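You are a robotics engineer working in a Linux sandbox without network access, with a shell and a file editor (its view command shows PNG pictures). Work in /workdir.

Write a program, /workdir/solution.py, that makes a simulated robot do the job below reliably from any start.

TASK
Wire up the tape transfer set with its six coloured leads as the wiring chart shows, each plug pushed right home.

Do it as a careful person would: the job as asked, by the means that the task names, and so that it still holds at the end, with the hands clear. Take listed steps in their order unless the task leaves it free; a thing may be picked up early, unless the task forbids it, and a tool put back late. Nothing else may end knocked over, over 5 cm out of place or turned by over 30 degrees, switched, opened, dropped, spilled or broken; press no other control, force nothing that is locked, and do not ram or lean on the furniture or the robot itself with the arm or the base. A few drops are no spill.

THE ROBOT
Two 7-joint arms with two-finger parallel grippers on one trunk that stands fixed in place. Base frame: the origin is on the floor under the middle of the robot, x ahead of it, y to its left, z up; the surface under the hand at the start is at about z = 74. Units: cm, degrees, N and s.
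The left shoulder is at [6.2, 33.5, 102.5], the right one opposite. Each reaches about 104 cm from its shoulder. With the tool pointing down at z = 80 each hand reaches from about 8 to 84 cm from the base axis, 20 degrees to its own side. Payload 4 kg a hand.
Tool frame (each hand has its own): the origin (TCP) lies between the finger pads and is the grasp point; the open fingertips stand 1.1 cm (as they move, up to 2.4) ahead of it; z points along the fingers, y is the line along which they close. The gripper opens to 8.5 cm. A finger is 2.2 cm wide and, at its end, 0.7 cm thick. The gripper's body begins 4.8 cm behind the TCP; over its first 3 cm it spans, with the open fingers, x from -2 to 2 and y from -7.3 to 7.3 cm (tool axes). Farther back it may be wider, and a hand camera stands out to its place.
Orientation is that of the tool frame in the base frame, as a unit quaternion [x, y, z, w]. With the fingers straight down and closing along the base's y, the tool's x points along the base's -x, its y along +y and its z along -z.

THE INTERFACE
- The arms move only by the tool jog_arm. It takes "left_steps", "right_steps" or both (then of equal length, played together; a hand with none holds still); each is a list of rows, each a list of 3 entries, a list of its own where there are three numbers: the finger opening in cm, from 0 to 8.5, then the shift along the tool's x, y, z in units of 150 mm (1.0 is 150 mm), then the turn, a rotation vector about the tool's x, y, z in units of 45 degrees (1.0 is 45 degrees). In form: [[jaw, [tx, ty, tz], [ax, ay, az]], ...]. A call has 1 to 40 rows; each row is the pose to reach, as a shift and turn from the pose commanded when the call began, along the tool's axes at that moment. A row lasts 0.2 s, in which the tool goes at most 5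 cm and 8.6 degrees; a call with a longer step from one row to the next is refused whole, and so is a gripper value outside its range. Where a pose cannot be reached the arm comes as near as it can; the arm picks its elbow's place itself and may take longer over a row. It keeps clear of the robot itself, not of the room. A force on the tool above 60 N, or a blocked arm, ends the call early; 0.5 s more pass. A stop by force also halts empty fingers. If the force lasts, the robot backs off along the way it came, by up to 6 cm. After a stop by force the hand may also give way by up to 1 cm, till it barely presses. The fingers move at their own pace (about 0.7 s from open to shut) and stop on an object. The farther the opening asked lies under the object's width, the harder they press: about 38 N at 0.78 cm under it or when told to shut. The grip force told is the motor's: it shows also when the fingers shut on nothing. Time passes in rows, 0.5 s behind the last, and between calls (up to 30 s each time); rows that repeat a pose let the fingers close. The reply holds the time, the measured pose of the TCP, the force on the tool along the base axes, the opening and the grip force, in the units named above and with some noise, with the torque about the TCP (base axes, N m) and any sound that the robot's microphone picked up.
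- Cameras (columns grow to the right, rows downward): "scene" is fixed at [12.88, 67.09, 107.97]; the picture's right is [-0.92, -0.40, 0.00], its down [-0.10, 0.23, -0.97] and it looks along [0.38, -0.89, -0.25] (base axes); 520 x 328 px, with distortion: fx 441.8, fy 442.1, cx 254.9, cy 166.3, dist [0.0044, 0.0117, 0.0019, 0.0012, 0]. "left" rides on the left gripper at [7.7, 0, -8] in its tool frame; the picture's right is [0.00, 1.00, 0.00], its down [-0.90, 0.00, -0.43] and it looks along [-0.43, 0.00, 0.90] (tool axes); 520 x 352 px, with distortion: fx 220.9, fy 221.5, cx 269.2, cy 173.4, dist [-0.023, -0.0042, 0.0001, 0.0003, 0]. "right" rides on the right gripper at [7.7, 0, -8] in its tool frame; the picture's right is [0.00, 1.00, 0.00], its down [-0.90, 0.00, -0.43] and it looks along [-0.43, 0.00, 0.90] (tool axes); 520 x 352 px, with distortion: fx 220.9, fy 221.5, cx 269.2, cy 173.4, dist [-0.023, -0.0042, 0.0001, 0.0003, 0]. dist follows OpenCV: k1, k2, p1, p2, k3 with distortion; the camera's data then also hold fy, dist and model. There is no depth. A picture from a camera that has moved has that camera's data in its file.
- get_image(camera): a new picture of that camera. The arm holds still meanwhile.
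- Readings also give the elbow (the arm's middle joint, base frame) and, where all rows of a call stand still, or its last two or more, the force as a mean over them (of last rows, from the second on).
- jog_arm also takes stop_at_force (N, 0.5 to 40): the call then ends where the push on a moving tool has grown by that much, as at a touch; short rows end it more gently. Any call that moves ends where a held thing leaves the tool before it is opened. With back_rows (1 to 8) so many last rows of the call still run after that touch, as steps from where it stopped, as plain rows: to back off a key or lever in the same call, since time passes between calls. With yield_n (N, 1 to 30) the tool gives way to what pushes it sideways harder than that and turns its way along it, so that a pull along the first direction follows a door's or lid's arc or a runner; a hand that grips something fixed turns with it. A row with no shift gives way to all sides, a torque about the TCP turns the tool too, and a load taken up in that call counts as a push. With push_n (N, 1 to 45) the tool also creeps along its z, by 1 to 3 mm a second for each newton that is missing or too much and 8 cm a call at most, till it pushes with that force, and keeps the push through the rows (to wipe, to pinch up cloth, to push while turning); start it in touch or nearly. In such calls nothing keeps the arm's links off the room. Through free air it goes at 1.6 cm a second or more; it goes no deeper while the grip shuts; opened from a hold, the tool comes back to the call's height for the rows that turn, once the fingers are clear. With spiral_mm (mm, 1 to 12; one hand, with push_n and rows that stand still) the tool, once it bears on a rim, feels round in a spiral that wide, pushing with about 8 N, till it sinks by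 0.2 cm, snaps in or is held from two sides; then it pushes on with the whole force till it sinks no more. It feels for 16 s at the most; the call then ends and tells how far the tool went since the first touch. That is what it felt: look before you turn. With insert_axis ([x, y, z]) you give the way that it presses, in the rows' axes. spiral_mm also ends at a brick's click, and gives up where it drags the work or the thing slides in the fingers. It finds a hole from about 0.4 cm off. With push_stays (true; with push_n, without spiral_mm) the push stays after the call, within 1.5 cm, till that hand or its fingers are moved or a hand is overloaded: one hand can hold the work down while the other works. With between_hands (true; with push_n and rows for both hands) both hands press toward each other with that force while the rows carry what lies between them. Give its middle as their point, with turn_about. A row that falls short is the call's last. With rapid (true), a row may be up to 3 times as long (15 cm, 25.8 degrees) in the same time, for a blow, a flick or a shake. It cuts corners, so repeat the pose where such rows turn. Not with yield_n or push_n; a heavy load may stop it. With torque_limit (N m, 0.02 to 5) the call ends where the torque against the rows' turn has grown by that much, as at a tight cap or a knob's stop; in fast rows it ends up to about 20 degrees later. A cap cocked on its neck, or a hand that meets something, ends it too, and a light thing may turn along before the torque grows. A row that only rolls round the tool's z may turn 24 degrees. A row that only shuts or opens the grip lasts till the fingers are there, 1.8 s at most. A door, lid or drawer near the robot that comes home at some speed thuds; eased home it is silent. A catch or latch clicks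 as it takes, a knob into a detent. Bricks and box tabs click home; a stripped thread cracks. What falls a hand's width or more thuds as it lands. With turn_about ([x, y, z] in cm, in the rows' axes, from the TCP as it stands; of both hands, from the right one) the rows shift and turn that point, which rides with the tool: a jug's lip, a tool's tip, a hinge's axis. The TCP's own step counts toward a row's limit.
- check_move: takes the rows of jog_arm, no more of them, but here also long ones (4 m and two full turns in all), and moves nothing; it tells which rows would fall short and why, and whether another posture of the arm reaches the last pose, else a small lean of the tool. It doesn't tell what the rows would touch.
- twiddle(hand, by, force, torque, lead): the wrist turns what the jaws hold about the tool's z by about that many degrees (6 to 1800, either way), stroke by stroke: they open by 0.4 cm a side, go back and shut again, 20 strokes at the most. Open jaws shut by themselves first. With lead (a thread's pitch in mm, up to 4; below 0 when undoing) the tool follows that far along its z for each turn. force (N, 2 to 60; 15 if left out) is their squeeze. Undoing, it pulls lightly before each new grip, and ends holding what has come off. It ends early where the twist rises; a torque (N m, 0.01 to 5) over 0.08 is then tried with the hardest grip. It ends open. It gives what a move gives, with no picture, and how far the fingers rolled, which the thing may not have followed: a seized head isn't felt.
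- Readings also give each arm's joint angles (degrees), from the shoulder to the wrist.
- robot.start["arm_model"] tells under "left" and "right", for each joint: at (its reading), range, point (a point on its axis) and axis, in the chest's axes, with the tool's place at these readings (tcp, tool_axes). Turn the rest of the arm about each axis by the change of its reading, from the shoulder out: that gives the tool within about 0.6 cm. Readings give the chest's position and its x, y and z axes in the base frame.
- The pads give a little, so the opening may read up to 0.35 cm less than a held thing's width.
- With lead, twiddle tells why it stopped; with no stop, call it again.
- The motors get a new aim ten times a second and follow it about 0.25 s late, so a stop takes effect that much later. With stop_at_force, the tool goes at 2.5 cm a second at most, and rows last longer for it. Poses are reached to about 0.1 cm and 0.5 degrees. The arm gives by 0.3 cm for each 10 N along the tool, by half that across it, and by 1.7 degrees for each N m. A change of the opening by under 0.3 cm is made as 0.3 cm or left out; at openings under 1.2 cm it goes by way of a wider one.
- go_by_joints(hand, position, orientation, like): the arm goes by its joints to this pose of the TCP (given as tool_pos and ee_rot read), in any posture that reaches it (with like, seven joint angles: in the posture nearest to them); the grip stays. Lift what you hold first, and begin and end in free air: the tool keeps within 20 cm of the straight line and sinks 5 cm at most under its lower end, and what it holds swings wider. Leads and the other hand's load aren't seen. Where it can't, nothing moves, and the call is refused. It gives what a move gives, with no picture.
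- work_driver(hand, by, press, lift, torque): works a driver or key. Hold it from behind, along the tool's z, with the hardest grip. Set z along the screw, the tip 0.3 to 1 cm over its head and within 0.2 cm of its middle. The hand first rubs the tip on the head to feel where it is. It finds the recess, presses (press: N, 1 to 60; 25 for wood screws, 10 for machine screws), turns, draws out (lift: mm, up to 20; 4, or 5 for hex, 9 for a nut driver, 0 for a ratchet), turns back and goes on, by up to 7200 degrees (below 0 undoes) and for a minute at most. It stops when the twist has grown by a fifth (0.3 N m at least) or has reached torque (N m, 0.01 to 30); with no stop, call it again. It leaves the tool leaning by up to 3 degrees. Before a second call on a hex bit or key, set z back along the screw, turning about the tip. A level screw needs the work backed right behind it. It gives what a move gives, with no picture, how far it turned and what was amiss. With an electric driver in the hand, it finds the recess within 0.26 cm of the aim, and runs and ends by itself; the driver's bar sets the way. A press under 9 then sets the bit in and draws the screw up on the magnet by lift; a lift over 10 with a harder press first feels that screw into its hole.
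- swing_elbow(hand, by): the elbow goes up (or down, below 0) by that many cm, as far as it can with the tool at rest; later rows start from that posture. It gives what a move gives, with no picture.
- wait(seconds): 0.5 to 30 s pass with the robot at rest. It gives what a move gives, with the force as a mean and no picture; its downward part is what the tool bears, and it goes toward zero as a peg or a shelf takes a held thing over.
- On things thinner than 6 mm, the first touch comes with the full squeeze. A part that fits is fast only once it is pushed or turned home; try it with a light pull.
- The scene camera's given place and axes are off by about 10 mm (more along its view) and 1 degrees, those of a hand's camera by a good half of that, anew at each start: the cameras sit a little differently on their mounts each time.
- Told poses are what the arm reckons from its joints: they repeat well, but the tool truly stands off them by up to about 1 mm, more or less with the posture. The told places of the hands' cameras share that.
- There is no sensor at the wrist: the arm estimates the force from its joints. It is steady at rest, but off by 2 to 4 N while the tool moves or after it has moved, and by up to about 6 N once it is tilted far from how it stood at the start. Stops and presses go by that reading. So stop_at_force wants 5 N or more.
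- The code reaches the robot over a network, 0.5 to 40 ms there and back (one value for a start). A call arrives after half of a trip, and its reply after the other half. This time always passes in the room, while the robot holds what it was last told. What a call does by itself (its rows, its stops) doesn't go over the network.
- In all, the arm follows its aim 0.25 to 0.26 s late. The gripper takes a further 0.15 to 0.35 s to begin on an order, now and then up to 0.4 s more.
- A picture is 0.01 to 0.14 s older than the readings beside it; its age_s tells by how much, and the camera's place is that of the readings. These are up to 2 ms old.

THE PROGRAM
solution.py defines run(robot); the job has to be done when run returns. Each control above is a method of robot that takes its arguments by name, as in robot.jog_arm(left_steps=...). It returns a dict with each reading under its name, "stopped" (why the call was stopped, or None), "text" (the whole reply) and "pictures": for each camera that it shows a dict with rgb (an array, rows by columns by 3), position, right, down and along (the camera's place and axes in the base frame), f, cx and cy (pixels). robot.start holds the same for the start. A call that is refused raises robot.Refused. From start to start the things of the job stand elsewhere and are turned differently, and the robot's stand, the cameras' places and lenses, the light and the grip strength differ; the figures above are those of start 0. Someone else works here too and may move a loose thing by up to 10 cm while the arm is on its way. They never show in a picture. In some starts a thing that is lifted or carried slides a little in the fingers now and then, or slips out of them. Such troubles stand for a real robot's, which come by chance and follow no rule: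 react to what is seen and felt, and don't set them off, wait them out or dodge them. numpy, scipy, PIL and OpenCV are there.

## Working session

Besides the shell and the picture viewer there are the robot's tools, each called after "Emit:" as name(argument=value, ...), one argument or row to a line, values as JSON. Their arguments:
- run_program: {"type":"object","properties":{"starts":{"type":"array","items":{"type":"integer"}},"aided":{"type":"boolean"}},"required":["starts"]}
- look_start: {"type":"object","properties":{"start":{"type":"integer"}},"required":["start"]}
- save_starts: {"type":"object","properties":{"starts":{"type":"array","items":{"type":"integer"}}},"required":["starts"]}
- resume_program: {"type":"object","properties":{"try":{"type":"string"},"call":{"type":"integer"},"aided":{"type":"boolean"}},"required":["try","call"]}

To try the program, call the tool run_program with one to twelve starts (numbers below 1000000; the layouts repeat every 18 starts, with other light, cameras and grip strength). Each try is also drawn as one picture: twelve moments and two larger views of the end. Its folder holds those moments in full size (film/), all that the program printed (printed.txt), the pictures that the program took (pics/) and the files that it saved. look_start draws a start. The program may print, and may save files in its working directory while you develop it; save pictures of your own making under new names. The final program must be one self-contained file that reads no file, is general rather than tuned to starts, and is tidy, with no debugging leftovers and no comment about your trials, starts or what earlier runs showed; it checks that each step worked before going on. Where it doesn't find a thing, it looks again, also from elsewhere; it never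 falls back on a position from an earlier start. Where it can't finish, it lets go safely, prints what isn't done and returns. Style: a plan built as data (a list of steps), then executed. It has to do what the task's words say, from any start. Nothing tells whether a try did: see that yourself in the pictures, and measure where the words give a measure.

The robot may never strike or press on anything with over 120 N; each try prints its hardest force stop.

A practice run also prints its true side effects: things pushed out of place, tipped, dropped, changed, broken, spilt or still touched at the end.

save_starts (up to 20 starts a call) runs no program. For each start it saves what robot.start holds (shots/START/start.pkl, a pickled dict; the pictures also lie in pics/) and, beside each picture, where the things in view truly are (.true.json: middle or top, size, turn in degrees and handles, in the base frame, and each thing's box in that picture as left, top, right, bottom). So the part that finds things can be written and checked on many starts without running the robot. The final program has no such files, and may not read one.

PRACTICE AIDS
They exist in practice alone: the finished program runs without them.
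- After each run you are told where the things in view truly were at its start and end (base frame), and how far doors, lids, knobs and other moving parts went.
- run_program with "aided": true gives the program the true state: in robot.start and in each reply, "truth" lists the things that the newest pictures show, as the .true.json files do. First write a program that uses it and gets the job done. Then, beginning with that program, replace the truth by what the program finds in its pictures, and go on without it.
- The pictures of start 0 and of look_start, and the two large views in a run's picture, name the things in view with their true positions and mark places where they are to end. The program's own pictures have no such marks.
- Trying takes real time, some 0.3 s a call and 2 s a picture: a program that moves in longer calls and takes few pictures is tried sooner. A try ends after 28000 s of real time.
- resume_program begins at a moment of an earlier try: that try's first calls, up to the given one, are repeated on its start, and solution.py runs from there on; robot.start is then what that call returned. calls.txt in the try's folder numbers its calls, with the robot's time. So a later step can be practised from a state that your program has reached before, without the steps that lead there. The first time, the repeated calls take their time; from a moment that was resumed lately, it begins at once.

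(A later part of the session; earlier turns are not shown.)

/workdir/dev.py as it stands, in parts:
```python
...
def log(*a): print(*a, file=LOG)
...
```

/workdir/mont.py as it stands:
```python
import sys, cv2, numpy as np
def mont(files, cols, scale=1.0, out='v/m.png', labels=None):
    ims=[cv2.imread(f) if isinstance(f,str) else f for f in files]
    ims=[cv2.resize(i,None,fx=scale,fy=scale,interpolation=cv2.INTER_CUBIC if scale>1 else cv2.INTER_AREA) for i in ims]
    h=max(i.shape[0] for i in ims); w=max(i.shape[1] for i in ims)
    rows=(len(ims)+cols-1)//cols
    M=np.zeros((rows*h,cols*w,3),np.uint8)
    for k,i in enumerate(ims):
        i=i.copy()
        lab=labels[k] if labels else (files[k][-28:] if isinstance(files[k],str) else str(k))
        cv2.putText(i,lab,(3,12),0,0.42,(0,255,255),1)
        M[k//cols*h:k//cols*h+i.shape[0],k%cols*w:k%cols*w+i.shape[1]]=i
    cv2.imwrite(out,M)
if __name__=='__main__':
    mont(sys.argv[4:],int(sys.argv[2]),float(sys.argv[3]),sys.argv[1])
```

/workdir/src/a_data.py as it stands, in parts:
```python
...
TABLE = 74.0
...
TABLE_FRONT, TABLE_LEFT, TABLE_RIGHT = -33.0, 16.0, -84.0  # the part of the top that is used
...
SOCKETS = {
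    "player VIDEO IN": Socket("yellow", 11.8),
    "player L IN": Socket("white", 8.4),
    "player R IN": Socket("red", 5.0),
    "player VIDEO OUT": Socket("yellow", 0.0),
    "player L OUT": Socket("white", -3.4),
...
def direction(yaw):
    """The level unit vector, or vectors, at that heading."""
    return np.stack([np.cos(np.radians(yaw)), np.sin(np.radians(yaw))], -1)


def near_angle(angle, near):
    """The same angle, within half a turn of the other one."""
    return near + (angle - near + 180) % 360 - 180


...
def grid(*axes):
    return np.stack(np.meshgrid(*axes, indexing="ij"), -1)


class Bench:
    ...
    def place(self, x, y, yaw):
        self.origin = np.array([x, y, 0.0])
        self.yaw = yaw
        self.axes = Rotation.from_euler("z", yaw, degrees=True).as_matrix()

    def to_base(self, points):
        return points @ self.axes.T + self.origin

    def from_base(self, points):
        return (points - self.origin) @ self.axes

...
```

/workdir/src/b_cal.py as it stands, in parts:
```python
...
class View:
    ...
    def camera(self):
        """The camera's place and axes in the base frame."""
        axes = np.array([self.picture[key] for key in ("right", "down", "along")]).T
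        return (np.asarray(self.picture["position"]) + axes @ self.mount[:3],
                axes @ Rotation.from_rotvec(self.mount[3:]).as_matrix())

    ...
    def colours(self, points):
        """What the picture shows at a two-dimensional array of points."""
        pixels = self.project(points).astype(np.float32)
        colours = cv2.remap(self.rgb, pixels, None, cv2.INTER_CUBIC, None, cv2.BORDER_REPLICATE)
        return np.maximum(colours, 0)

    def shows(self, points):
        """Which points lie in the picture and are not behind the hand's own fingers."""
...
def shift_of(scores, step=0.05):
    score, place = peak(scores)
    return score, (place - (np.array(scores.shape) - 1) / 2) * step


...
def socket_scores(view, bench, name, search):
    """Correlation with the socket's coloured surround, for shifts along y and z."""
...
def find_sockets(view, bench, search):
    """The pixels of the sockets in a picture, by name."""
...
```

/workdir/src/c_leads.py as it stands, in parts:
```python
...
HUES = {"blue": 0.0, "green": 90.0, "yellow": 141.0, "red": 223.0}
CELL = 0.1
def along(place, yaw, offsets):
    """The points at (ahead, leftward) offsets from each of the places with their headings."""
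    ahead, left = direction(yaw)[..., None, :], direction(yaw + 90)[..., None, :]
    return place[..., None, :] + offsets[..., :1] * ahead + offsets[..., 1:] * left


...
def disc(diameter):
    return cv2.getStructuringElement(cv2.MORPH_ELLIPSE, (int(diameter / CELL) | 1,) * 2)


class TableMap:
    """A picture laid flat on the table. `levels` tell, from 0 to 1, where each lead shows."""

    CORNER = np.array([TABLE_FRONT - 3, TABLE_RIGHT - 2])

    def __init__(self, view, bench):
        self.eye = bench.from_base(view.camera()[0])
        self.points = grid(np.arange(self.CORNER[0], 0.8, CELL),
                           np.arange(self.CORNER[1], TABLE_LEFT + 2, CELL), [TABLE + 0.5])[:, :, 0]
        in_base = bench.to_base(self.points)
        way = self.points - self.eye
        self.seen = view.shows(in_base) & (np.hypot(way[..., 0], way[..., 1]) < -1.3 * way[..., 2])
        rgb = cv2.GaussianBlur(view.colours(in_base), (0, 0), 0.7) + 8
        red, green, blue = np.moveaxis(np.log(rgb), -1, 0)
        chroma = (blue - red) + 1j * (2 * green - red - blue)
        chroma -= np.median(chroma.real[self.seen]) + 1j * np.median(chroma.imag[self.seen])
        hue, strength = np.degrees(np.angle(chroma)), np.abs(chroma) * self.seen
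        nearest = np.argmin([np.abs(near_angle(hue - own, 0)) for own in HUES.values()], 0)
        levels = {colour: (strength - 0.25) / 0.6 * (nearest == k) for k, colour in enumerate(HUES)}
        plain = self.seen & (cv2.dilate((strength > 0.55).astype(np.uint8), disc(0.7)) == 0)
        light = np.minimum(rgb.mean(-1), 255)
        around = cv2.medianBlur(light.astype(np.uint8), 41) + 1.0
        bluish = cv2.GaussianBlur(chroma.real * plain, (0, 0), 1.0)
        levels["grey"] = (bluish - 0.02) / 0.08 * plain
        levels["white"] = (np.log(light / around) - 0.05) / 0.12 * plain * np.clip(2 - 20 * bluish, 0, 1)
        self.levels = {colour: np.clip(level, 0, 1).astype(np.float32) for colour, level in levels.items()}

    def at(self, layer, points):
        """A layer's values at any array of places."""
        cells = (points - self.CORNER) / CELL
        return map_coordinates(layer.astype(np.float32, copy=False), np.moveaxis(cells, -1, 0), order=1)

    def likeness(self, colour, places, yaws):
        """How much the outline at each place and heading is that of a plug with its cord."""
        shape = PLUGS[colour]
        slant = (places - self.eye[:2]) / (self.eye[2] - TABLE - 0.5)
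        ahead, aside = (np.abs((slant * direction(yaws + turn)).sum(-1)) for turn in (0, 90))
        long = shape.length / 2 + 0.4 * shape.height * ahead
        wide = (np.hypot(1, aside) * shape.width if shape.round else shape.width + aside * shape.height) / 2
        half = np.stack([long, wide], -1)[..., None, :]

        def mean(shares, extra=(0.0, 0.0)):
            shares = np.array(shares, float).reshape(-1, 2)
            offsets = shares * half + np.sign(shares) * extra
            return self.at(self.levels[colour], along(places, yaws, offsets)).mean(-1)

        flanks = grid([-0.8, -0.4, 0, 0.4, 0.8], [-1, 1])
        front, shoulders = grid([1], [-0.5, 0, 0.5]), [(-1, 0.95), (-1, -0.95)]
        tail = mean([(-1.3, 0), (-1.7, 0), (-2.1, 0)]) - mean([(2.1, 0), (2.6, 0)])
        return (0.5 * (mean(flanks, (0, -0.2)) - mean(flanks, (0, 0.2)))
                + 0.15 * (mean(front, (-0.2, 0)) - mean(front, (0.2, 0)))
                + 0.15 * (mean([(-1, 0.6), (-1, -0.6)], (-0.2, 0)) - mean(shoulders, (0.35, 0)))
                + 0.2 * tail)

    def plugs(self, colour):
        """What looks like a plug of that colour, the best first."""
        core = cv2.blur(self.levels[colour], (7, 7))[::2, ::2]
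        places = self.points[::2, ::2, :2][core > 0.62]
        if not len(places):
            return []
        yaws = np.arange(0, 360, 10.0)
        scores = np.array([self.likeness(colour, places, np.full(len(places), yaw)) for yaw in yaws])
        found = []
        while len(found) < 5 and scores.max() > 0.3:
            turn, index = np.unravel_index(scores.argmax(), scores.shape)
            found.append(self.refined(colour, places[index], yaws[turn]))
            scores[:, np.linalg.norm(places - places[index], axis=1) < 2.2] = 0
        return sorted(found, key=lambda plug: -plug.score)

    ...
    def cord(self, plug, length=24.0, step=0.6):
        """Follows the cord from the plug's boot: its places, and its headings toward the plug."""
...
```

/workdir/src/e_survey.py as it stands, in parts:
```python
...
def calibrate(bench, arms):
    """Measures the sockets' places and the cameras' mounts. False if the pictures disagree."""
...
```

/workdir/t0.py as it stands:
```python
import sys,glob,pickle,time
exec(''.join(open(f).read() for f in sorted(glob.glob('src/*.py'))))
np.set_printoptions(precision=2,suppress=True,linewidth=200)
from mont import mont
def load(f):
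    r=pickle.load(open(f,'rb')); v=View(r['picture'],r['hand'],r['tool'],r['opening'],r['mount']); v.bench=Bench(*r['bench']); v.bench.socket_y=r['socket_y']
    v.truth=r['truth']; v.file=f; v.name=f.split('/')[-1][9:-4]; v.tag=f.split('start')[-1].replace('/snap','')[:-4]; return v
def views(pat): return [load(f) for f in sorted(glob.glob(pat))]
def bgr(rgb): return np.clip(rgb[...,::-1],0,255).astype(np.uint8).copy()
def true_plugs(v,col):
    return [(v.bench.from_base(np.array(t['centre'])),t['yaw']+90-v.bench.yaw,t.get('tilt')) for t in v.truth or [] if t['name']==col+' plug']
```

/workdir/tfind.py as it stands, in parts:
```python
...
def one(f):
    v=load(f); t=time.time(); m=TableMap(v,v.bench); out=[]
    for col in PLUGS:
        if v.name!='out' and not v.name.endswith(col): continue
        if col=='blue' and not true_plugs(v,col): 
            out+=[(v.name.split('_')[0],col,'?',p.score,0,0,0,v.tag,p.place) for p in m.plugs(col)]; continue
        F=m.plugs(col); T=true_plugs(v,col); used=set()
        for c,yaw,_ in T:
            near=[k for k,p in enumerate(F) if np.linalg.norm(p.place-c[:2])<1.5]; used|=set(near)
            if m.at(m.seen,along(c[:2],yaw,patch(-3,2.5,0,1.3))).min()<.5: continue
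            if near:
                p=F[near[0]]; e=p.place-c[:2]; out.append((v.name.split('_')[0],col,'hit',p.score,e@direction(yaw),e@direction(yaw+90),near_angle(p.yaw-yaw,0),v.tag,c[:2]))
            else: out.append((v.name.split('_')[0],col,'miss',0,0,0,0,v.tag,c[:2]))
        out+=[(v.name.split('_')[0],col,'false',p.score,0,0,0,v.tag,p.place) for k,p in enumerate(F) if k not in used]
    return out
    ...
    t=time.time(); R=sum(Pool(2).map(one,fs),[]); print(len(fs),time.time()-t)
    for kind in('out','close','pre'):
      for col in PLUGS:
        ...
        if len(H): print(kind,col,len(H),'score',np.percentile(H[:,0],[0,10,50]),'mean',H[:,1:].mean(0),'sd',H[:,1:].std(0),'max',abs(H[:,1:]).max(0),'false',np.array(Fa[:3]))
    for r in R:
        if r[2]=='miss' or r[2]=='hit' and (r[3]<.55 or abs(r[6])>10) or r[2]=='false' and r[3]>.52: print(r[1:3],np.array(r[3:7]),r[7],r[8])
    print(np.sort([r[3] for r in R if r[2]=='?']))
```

```bash
cd /workdir && python - <<'EOF'
p='src/c_leads.py'; s=open(p).read()
a=s.index("        rgb = cv2.GaussianBlur(view.colours(in_base)"); b=s.index("    def at(self")
s=s[:a]+'''        self.levels = lead_levels(view.colours(in_base), self.seen)

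'''+s[b:]
s=s.replace('''        self.seen = view.shows(in_base) & (np.hypot(way[..., 0], way[..., 1]) < -1.3 * way[..., 2])
''','''        self.seen = view.shows(in_base) & (np.hypot(way[..., 0], way[..., 1]) < -1.3 * way[..., 2])
        self.seen &= self.points[..., 0] < 0.5 * way[..., 0] / way[..., 2]
''')
s=s.replace('''class TableMap:''','''def lead_levels(rgb, seen):
    """For each lead, how far each cell of a flattened picture is covered by it, from 0 to 1."""
    rgb = cv2.GaussianBlur(rgb, (0, 0), 0.6) + 8
    rgb /= np.median((rgb / rgb.mean(-1, keepdims=True))[seen], 0)
    red, green, blue = np.moveaxis(np.log(rgb), -1, 0)
    chroma = (blue - red) + 1j * (2 * green - red - blue)
    hue, strength = np.degrees(np.angle(chroma)), np.abs(chroma) * seen
    nearest = np.argmin([np.abs(near_angle(hue - own, 0)) for own in HUES.values()], 0)

    def relative(amount, least):
        amount = amount.astype(np.float32)
        return np.clip(2 * amount / np.maximum(cv2.dilate(amount, disc(0.9)), least) - 0.5, 0, 1)

    levels = {colour: relative(np.ptp(rgb, axis=-1) * (nearest == k) * (strength > 0.25), 1.0)
              * (cv2.dilate(np.uint8((nearest == k) & (strength > 0.5)), disc(0.5)))
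              for k, colour in enumerate(HUES)}
    plain = seen & (cv2.dilate(np.uint8(strength > 0.5), disc(0.7)) == 0)
    bluish = cv2.GaussianBlur(chroma.real * plain, (0, 0), 1.0)
    levels["grey"] = relative(np.minimum(bluish, 0.13), 0.09) * plain
    light = np.uint8(np.minimum(rgb.mean(-1), 255))
    around = cv2.medianBlur(cv2.morphologyEx(light, cv2.MORPH_CLOSE, disc(1.3)), 45) + 1.0
    levels["white"] = relative(np.minimum(np.log(light / around), 0.4) * (bluish < 0.08), 0.2) * plain
    return {colour: level.astype(np.float32) for colour, level in levels.items()}


class TableMap:''')
a=s.index("        flanks = grid("); b=s.index("    def plugs(")
s=s[:a]+'''        flanks, front = grid([-0.8, -0.4, 0, 0.4, 0.8], [-1, 1]), grid([1], [-0.5, 0, 0.5])
        sides = mean(flanks, (0, -0.2)) - mean(flanks, (0, 0.2))
        end = mean(front, (-0.25, 0)) - mean(front, (0.25, 0))
        shoulders = mean([(-1, 1), (-1, -1)], (-0.25, -0.17)) - mean([(-1, 1), (-1, -1)], (0.35, 0))
        tail = mean([(-1.3, 0), (-1.7, 0), (-2.1, 0)]) - mean([(2.1, 0), (2.6, 0)])
        return np.maximum(sides, 0) * (0.1 + 0.35 * end + 0.2 * shoulders + 0.35 * tail)

'''+s[b:]
s=s.replace("scores.max() > 0.3","scores.max() > 0.2")
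open(p,'w').write(s)
p='tfind.py'; s=open(p).read()
s=s.replace("    for r in R:\n","    for r in sorted(R,key=lambda r:(r[2]=='false',r[3]*(1-2*(r[2]=='false')))):\n").replace("r[3]>.52","r[3]>.45").replace("    print(np.sort([r[3] for r in R if r[2]=='?']))","").replace("    for kind in","    print(np.histogram([r[3] for r in R if r[2]=='?'],np.arange(.2,1.01,.1))[0])\n    for kind in").replace("if col=='blue' and not true_plugs(v,col)","if col=='blue'").replace("v.tag,p.place) for k,p in enumerate(F) if k not in used]","v.tag,p.place) for k,p in enumerate(F) if k not in used and -33<p.place[0]]")
open(p,'w').write(s)
EOF
python tfind.py 'runs/012_*/snap*' | head -50
```

```text
203 43.58086061477661
[ 0  3  1  4  6  8  8 23]
out yellow 51 score [0.64 0.71 0.89] mean [ 0.   -0.    0.42] sd [0.12 0.09 1.48] max [0.3  0.24 4.15] false [0.43 0.42 0.42]
out white 27 score [0.55 0.77 0.96] mean [ 0.06 -0.02  0.22] sd [0.07 0.11 1.09] max [0.19 0.31 1.79] false [0.48 0.48 0.48]
out red 51 score [0.61 0.73 0.89] mean [-0.01 -0.    0.45] sd [0.11 0.08 1.34] max [0.28 0.18 3.62] false [0.45 0.41 0.41]
out green 36 score [0.81 0.86 0.94] mean [-0.24  0.01  0.07] sd [0.13 0.08 0.73] max [0.53 0.21 1.73] false [0.43 0.43 0.42]
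out grey 34 score [0.35 0.5  0.69] mean [ 0.21 -0.01 -0.09] sd [0.28 0.13 2.73] max [0.86 0.42 9.63] false [0.35 0.31 0.3 ]
close yellow 22 score [0.94 0.98 0.99] mean [0.02 0.01 0.25] sd [0.06 0.09 1.02] max [0.15 0.3  1.87] false [0.44 0.43 0.43]
close white 22 score [0.7  0.79 0.9 ] mean [0.04 0.01 0.67] sd [0.07 0.11 1.14] max [0.17 0.18 3.95] false [0.45 0.42 0.4 ]
close red 22 score [0.81 0.97 0.99] mean [0.02 0.01 0.24] sd [0.08 0.09 0.9 ] max [0.13 0.18 1.53] false [0.44 0.43 0.43]
close green 22 score [0.97 0.97 0.99] mean [-0.18  0.01  0.17] sd [0.06 0.1  0.74] max [0.32 0.22 1.7 ] false [0.45 0.45 0.44]
close grey 20 score [0.61 0.75 0.94] mean [ 0.07  0.01 -0.01] sd [0.09 0.07 1.01] max [0.25 0.14 2.05] false [0.36]
pre yellow 9 score [0.96 0.98 0.99] mean [ 0.04 -0.02 -1.07] sd [0.15 0.12 0.34] max [0.28 0.29 1.59] false [0.43 0.43 0.43]
pre white 21 score [0.51 0.61 0.82] mean [ 0.19 -0.03  0.2 ] sd [0.11 0.13 1.59] max [0.43 0.29 2.8 ] false [0.47 0.46 0.45]
pre green 10 score [0.94 0.95 0.97] mean [-0.17 -0.01 -0.83] sd [0.11 0.07 0.26] max [0.3  0.13 1.49] false [0.44 0.43 0.43]
pre grey 8 score [0.81 0.83 0.97] mean [0.12 0.06 0.26] sd [0.11 0.11 1.29] max [0.26 0.22 2.05] false [0.36 0.35 0.34]
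('grey', 'hit') [ 0.35 -0.04 -0.2   0.12] 33_015_out [ -3.5  -11.18]
('grey', 'hit') [ 0.41  0.21  0.03 -4.09] 33_014_out [ -3.5  -11.18]
('grey', 'hit') [0.47 0.3  0.01 0.45] 33_024_out [ -3.73 -59.28]
('grey', 'hit') [0.5  0.51 0.09 1.87] 33_023_out [ -3.73 -59.28]
('white', 'hit') [ 0.51  0.43 -0.12 -1.57] 29_019_pre_white [-26.25   8.46]
('grey', 'hit') [ 0.51  0.61 -0.42 -9.63] 33_023_out [ -3.5  -11.18]
('grey', 'hit') [ 0.53  0.14 -0.14 -3.46] 19_024_out [ -4.79 -11.37]
('grey', 'hit') [0.54 0.86 0.23 6.88] 19_024_out [ -5.63 -59.56]
('white', 'false') [0.48 0.   0.   0.  ] 23_014_out [-30.18  -0.77]
('white', 'false') [0.48 0.   0.   0.  ] 31_025_out [ -4.71 -32.2 ]
('white', 'false') [0.48 0.   0.   0.  ] 30_023_out [ -9.43 -40.36]
('white', 'false') [0.47 0.   0.   0.  ] 19_014_out [-26.71   0.17]
('white', 'false') [0.47 0.   0.   0.  ] 31_025_out [ -4.99 -29.59]
('white', 'false') [0.47 0.   0.   0.  ] 33_019_pre_white [-27.91  -8.14]
('white', 'false') [0.46 0.   0.   0.  ] 31_028_pre_white [-21.04 -43.98]
('white', 'false') [0.46 0.   0.   0.  ] 31_014_out [ -4.61 -31.26]
('white', 'false') [0.45 0.   0.   0.  ] 32_015_out [-22.93   4.55]
```

```bash
cd /workdir && cat >> t0.py <<'EOF'
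PAL=dict(yellow=(0,220,255),white=(255,255,255),red=(0,0,255),green=(0,200,0),grey=(255,0,255),blue=(255,100,0))
def show(v,centre,half=(7,12),scale=2,m=None,draw=None):
    m=m or TableMap(v,v.bench)
    P=grid(centre[0]+np.arange(half[0],-half[0],-.1/scale),centre[1]+np.arange(half[1],-half[1],-.1/scale),[74.5])[:,:,0]
    im=bgr(255*(v.colours(v.bench.to_base(P))/255)**.8)
    L=np.clip(sum(m.at(m.levels[c],P[...,:2])[...,None]*PAL[c] for c in PAL)+40*(1-m.at(m.seen,P[...,:2]))[...,None],0,255).astype(np.uint8)
    px=lambda p:(int((centre[1]+half[1]-p[1])*10*scale),int((centre[0]+half[0]-p[0])*10*scale))
    if draw: draw(im,px,m)
    return np.hstack([im,L])
EOF
cat > t2.py <<'EOF'
from t0 import *
ims=[];lab=[]
for s,n,c,col in[(33,15,(-4,-14),'grey'),(33,24,(-4,-52),'grey'),(29,19,(-26,4),'white'),(19,24,(-9,-50),'grey'),(31,25,(-6,-34),'yellow'),(30,22,(-5,-5),'grey'),(20,21,(-4,-13),'grey'),(23,27,(-20,-42),'white')]:
    v=views(f'runs/012_start{s}/snap_{n:03d}*')[0]
    def draw(im,px,m):
        for p in m.plugs(col)[:2]:
            cv2.arrowedLine(im,px(p.place),px(p.place+1.4*direction(p.yaw)),(0,255,0),1); cv2.putText(im,'%.2f'%p.score,px(p.place+[1.5,0]),0,.4,(0,255,255))
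            if p.score>.45:
                for q in m.cord(p)[0]: cv2.circle(im,px(q),1,(0,0,255))
    ims.append(show(v,c,scale=1.6,draw=draw)); lab.append(v.tag)
mont(ims,2,1,'v/m.png',lab)
EOF
python t2.py
```

```text
(no output)
```

View /workdir/v/m.png

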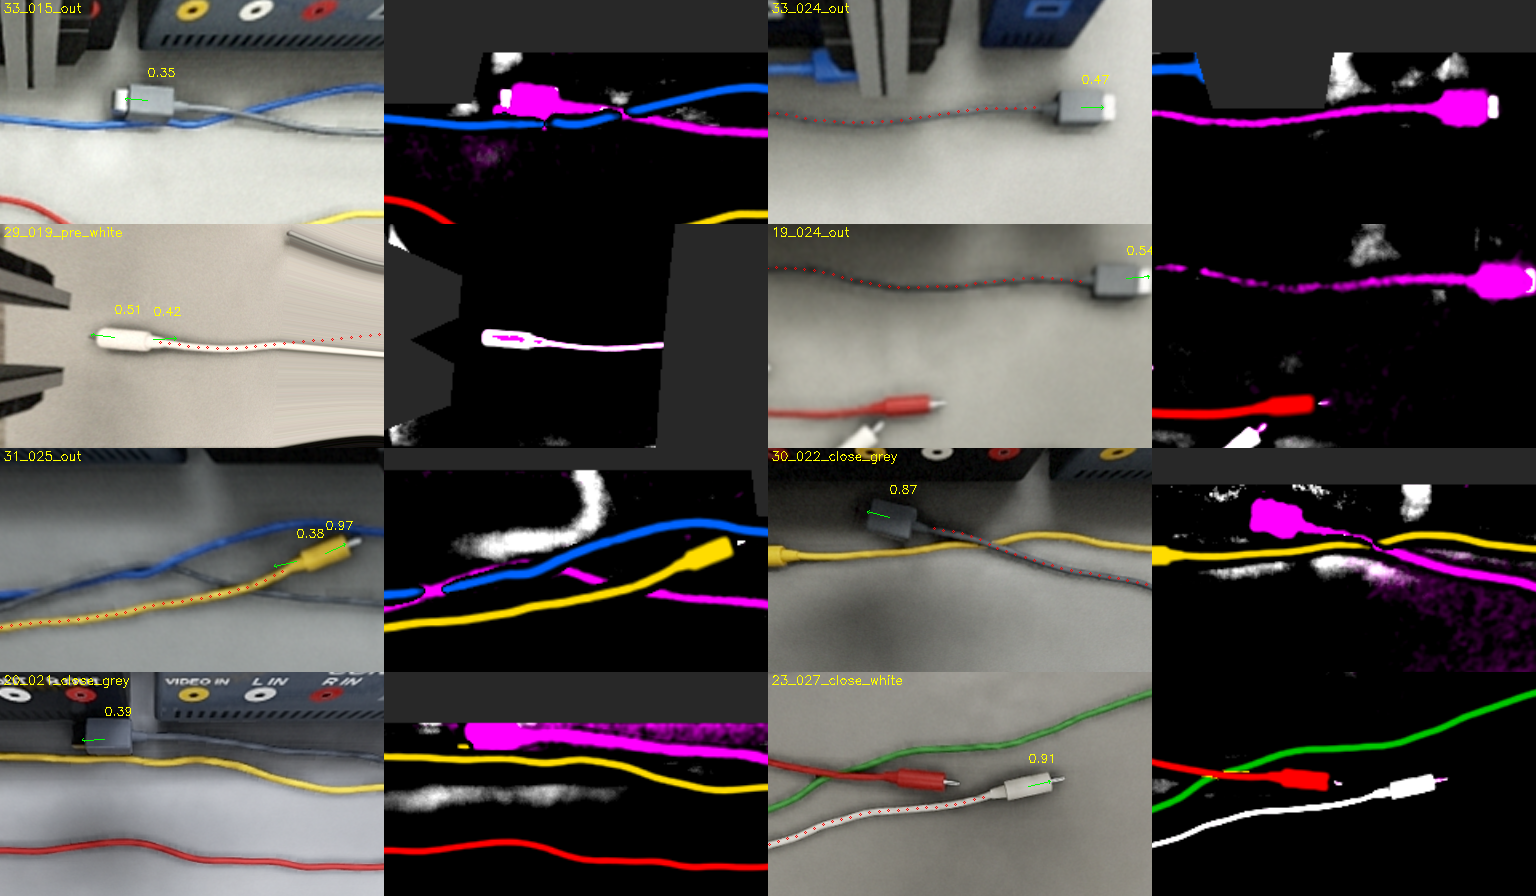

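```bash
cd /workdir && python - <<'EOF'
p='src/c_leads.py'; s=open(p).read()
s=s.replace('''    rgb = cv2.GaussianBlur(rgb, (0, 0), 0.6) + 8
    rgb /=''','''    rgb = cv2.GaussianBlur(rgb, (0, 0), 0.6) + 8
    unclipped = rgb.max(-1) < 255
    rgb /=''')
s=s.replace("chroma.real * plain, (0, 0), 1.0)","chroma.real * plain * unclipped, (0, 0), 1.0)")
s=s.replace("np.minimum(bluish, 0.13), 0.09)","np.minimum(bluish, 0.16), 0.1)")
s=s.replace('''relative(np.minimum(np.log(light / around), 0.4) * (bluish < 0.08), 0.2) * plain''','''relative(np.minimum(np.log(light / around) - 0.05, 0.3) * (bluish < 0.1), 0.2) * plain''')
s=s.replace("np.log(light / around)","np.log((light + 1.0) / around)")
s=s.replace('''            offsets = shares * half + np.sign(shares) * extra
            return self.at(self.levels[colour], along(places, yaws, offsets)).mean(-1)
''','''            points = along(places, yaws, shares * half + np.sign(shares) * extra)
            seen = np.maximum(self.at(self.seen, points).mean(-1), 0.5)
            return self.at(self.levels[colour], points).mean(-1) / seen
''')
s=s.replace("axis=1) < 2.2] = 0","axis=1) < 3.4] = 0")
s=s.replace('''    def __init__(self, view, bench):
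        self.eye = bench.from_base(view.camera()[0])
        self.points = grid(np.arange(self.CORNER[0], 0.8, CELL),
                           np.arange(self.CORNER[1], TABLE_LEFT + 2, CELL), [TABLE + 0.5])[:, :, 0]
''','''    def __init__(self, view, bench, height=0.5):
        self.eye, self.z = bench.from_base(view.camera()[0]), TABLE + height
        self.points = grid(np.arange(self.CORNER[0], 0.8, CELL),
                           np.arange(self.CORNER[1], TABLE_LEFT + 2, CELL), [self.z])[:, :, 0]
''')
s=s.replace('''        self.seen = view.shows(in_base) & (np.hypot(way[..., 0], way[..., 1]) < -1.3 * way[..., 2])
        self.seen &= self.points[..., 0] < 0.5 * way[..., 0] / way[..., 2]
        self.levels = lead_levels(view.colours(in_base), self.seen)
''','''        seen = view.shows(in_base) & (np.hypot(way[..., 0], way[..., 1]) < -1.3 * way[..., 2])
        seen &= self.points[..., 0] < 0.5 * way[..., 0] / way[..., 2]
        self.seen = seen.astype(np.float32)
        self.levels = lead_levels(view.colours(in_base), seen)
''')
s=s.replace("map_coordinates(layer.astype(np.float32, copy=False),","map_coordinates(layer,").replace("(self.eye[2] - TABLE - 0.5)","(self.eye[2] - self.z)")
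open(p,'w').write(s)
EOF
python tfind.py 'runs/012_*/snap*' | head -32
cat > t2.py <<'EOF'
from t0 import *
for s in (19,22,29,32):
    V=views(f'runs/012_start{s}/snap_*calibrate.pkl'); last=views(f'runs/012_start{s}/snap_*_out.pkl'); b=last[0].bench
    M={v.hand:v.mount for v in last}
    print(s)
    for v in V:
        v.mount=M[v.hand]; e=b.from_base(v.tool_position)
        if e[0]<-20: continue
        px=find_sockets(v,b,.4); sh=np.array([shift_of(socket_scores(v,b,n,.4))[1] for n in px])
        print(' ',v.hand[0],e.round(0),len(px),sh.mean(0),sh.std(0),''.join('x' if n in px else '.' for n in SOCKETS))
EOF
python t2.py
```

```text
203 49.677361488342285
[ 1  0  3  2  7  9  8 23]
out yellow 51 score [0.64 0.71 0.89] mean [ 0.   -0.    0.42] sd [0.12 0.09 1.48] max [0.3  0.24 4.15] false [0.44 0.4  0.36]
out white 27 score [0.56 0.65 0.95] mean [ 0.06 -0.02  0.17] sd [0.07 0.11 1.01] max [0.19 0.31 1.87] false [0.51 0.48 0.35]
out red 51 score [0.61 0.73 0.89] mean [-0.01 -0.    0.45] sd [0.11 0.08 1.34] max [0.28 0.18 3.62] false [0.4  0.38 0.36]
out green 36 score [0.81 0.86 0.94] mean [-0.24  0.01  0.07] sd [0.13 0.08 0.73] max [0.53 0.21 1.73] false [0.6  0.42 0.42]
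out grey 34 score [0.39 0.48 0.66] mean [ 0.16 -0.01 -0.24] sd [0.24 0.13 2.41] max [0.9  0.4  9.47] false [0.46 0.41 0.39]
close yellow 22 score [0.94 0.98 0.99] mean [0.02 0.01 0.25] sd [0.06 0.09 1.02] max [0.15 0.3  1.87] false []
close white 22 score [0.65 0.78 0.91] mean [0.04 0.01 0.63] sd [0.07 0.11 1.16] max [0.17 0.2  3.57] false [0.33]
close red 22 score [0.81 0.97 0.99] mean [0.02 0.01 0.24] sd [0.08 0.09 0.9 ] max [0.13 0.18 1.53] false []
close green 22 score [0.97 0.97 0.99] mean [-0.18  0.01  0.17] sd [0.06 0.1  0.74] max [0.32 0.22 1.7 ] false [0.3  0.26 0.25]
close grey 20 score [0.59 0.73 0.91] mean [0.06 0.01 0.05] sd [0.09 0.07 0.86] max [0.24 0.14 1.78] false [0.51]
pre yellow 9 score [0.96 0.98 0.99] mean [ 0.04 -0.02 -1.07] sd [0.15 0.12 0.34] max [0.28 0.29 1.59] false []
pre white 21 score [0.57 0.59 0.86] mean [ 0.15 -0.02  0.31] sd [0.12 0.12 1.5 ] max [0.36 0.29 2.83] false [0.4]
pre green 10 score [0.94 0.95 0.97] mean [-0.17 -0.01 -0.83] sd [0.11 0.07 0.26] max [0.3  0.13 1.49] false []
pre grey 8 score [0.81 0.89 0.96] mean [ 0.09  0.06 -0.01] sd [0.11 0.11 1.09] max [0.24 0.21 1.5 ] false []
('grey', 'hit') [ 0.39 -0.09 -0.06  2.87] 33_015_out [ -3.5  -11.18]
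('grey', 'hit') [ 0.42  0.21  0.03 -3.88] 33_014_out [ -3.5  -11.18]
('grey', 'hit') [ 0.45  0.1  -0.16 -3.66] 19_024_out [ -4.79 -11.37]
('grey', 'hit') [ 0.47  0.6  -0.4  -9.47] 33_023_out [ -3.5  -11.18]
('grey', 'hit') [0.5  0.9  0.22 6.23] 19_024_out [ -5.63 -59.56]
('grey', 'hit') [0.51 0.26 0.01 0.57] 33_024_out [ -3.73 -59.28]
('grey', 'hit') [0.53 0.22 0.17 2.76] 19_025_out [ -5.63 -59.56]
('grey', 'hit') [ 0.53  0.21 -0.25 -2.14] 29_014_out [-3.65 -2.25]
('green', 'false') [0.6 0.  0.  0. ] 33_014_out [-29.58 -10.9 ]
('white', 'false') [0.51 0.   0.   0.  ] 31_015_out [ -4.84 -29.47]
('grey', 'false') [0.51 0.   0.   0.  ] 20_021_close_grey [ -0.13 -11.16]
('white', 'false') [0.48 0.   0.   0.  ] 32_016_out [-4.51 -5.07]
('grey', 'false') [0.46 0.   0.   0.  ] 20_014_out [ -0.31 -12.49]
19
  l [-15.   4.  90.] 3 [-0.01 -0.01] [0.   0.01] ......xxx......
  l [-5. -3. 87.] 6 [ 0.01 -0.  ] [0.   0.01] xxx...xxx......
  l [ -9. -14.  85.] 8 [ 0. -0.] [0.01 0.01] .xxxxx...xxx...
  l [ -5. -26.  89.] 7 [-0.01 -0.01] [0.01 0.01] ......xxxxxxx..
  l [-12. -30.  93.] 6 [-0.01  0.02] [0.02 0.02] .....xxx...xxx.
  r [-15. -52.  90.] 3 [-0.01  0.05] [0.01 0.  ] ...........xxx.
  r [ -7. -54.  89.] 2 [0.01 0.  ] [0.01 0.  ] ............xx.
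  r [ -9. -42.  87.] 5 [-0.01 -0.04] [0.02 0.01] ........xxxx..x
  r [ -4. -18.  88.] 9 [-0.01  0.01] [0.02 0.01] ...xxxxxxxxx...
  r [-12. -15.  93.] 10 [ 0.   -0.01] [0.01 0.02] ..xxxxxxxxxx...
22
  l [-15.   3.  90.] 4 [-0.04  0.01] [0.   0.02] .....xxxx......
  l [-4. -4. 87.] 6 [0.01 0.  ] [0.01 0.01] xxx...xxx......
  l [ -8. -15.  85.] 9 [ 0.02 -0.02] [0.01 0.01] .xxxxx..xxxx...
  l [ -4. -27.  89.] 8 [0.03 0.04] [0.03 0.01] ......xxxxxxxx.
  l [-12. -30.  93.] 9 [-0.04  0.  ] [0.02 0.03] .....xxxxxxxxx.
  r [-15. -53.  90.] 2 [-0.03 -0.02] [0. 0.] ...........xx..
  r [ -6. -54.  89.] 2 [-0.01 -0.07] [0.02 0.  ] ............xx.
  r [ -9. -43.  87.] 5 [ 0.03 -0.03] [0.04 0.01] ........xxxx..x
  r [ -4. -19.  88.] 8 [-0. -0.] [0.01 0.01] ....xxxxxxxx...
  r [-12. -15.  93.] 8 [0.   0.04] [0.02 0.01] ..xxxxxx..xx...
29
  l [-14.   4.  90.] 4 [-0.03  0.01] [0.01 0.01] .....xxxx......
  l [-4. -3. 87.] 7 [0.01 0.02] [0.02 0.02] xxx..xxxx......
  l [ -8. -14.  85.] 8 [ 0.01 -0.01] [0.01 0.01] ..xxxx..xxxx...
  l [ -4. -26.  89.] 7 [ 0.   -0.01] [0.02 0.02] ......xxxxxxx..
  r [-14. -52.  90.] 2 [-0.02  0.02] [0.01 0.  ] ...........xx..
  r [ -6. -54.  89.] 2 [-0.   -0.03] [0.01 0.01] ............xx.
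  r [ -9. -42.  87.] 5 [-0.01  0.  ] [0.02 0.01] ........xxxx..x
  r [ -3. -18.  88.] 8 [ 0.01 -0.  ] [0.01 0.01] ....xxxxxxxx...
  r [-11. -14.  93.] 10 [0. 0.] [0.01 0.02] ..xxxxxxxxxx...
32
  l [-14.   4.  90.] 4 [-0.04 -0.04] [0.01 0.  ] .....xxxx......
  l [-4. -3. 87.] 6 [0.02 0.02] [0.01 0.02] xxx...xxx......
  l [ -8. -14.  85.] 8 [-0.01 -0.01] [0.01 0.01] .xxxxx...xxx...
  l [ -4. -26.  89.] 7 [0.01 0.01] [0.   0.01] ......xxxxxxx..
  l [-12. -30.  93.] 8 [0.02 0.01] [0.01 0.01] .....xxxx.xxxx.
  r [-14. -52.  90.] 2 [0.   0.04] [0.   0.01] ...........xx..
  r [ -6. -54.  89.] 2 [-0.   -0.02] [0. 0.] ............xx.
  r [ -9. -42.  87.] 5 [-0.01 -0.03] [0.02 0.02] ........xxxx..x
  r [ -3. -18.  88.] 8 [-0.01  0.01] [0.01 0.02] ....xxxxxxxx...
  r [-11. -14.  93.] 9 [0.02 0.  ] [0.01 0.02] ..xxxxxxx.xx...
```

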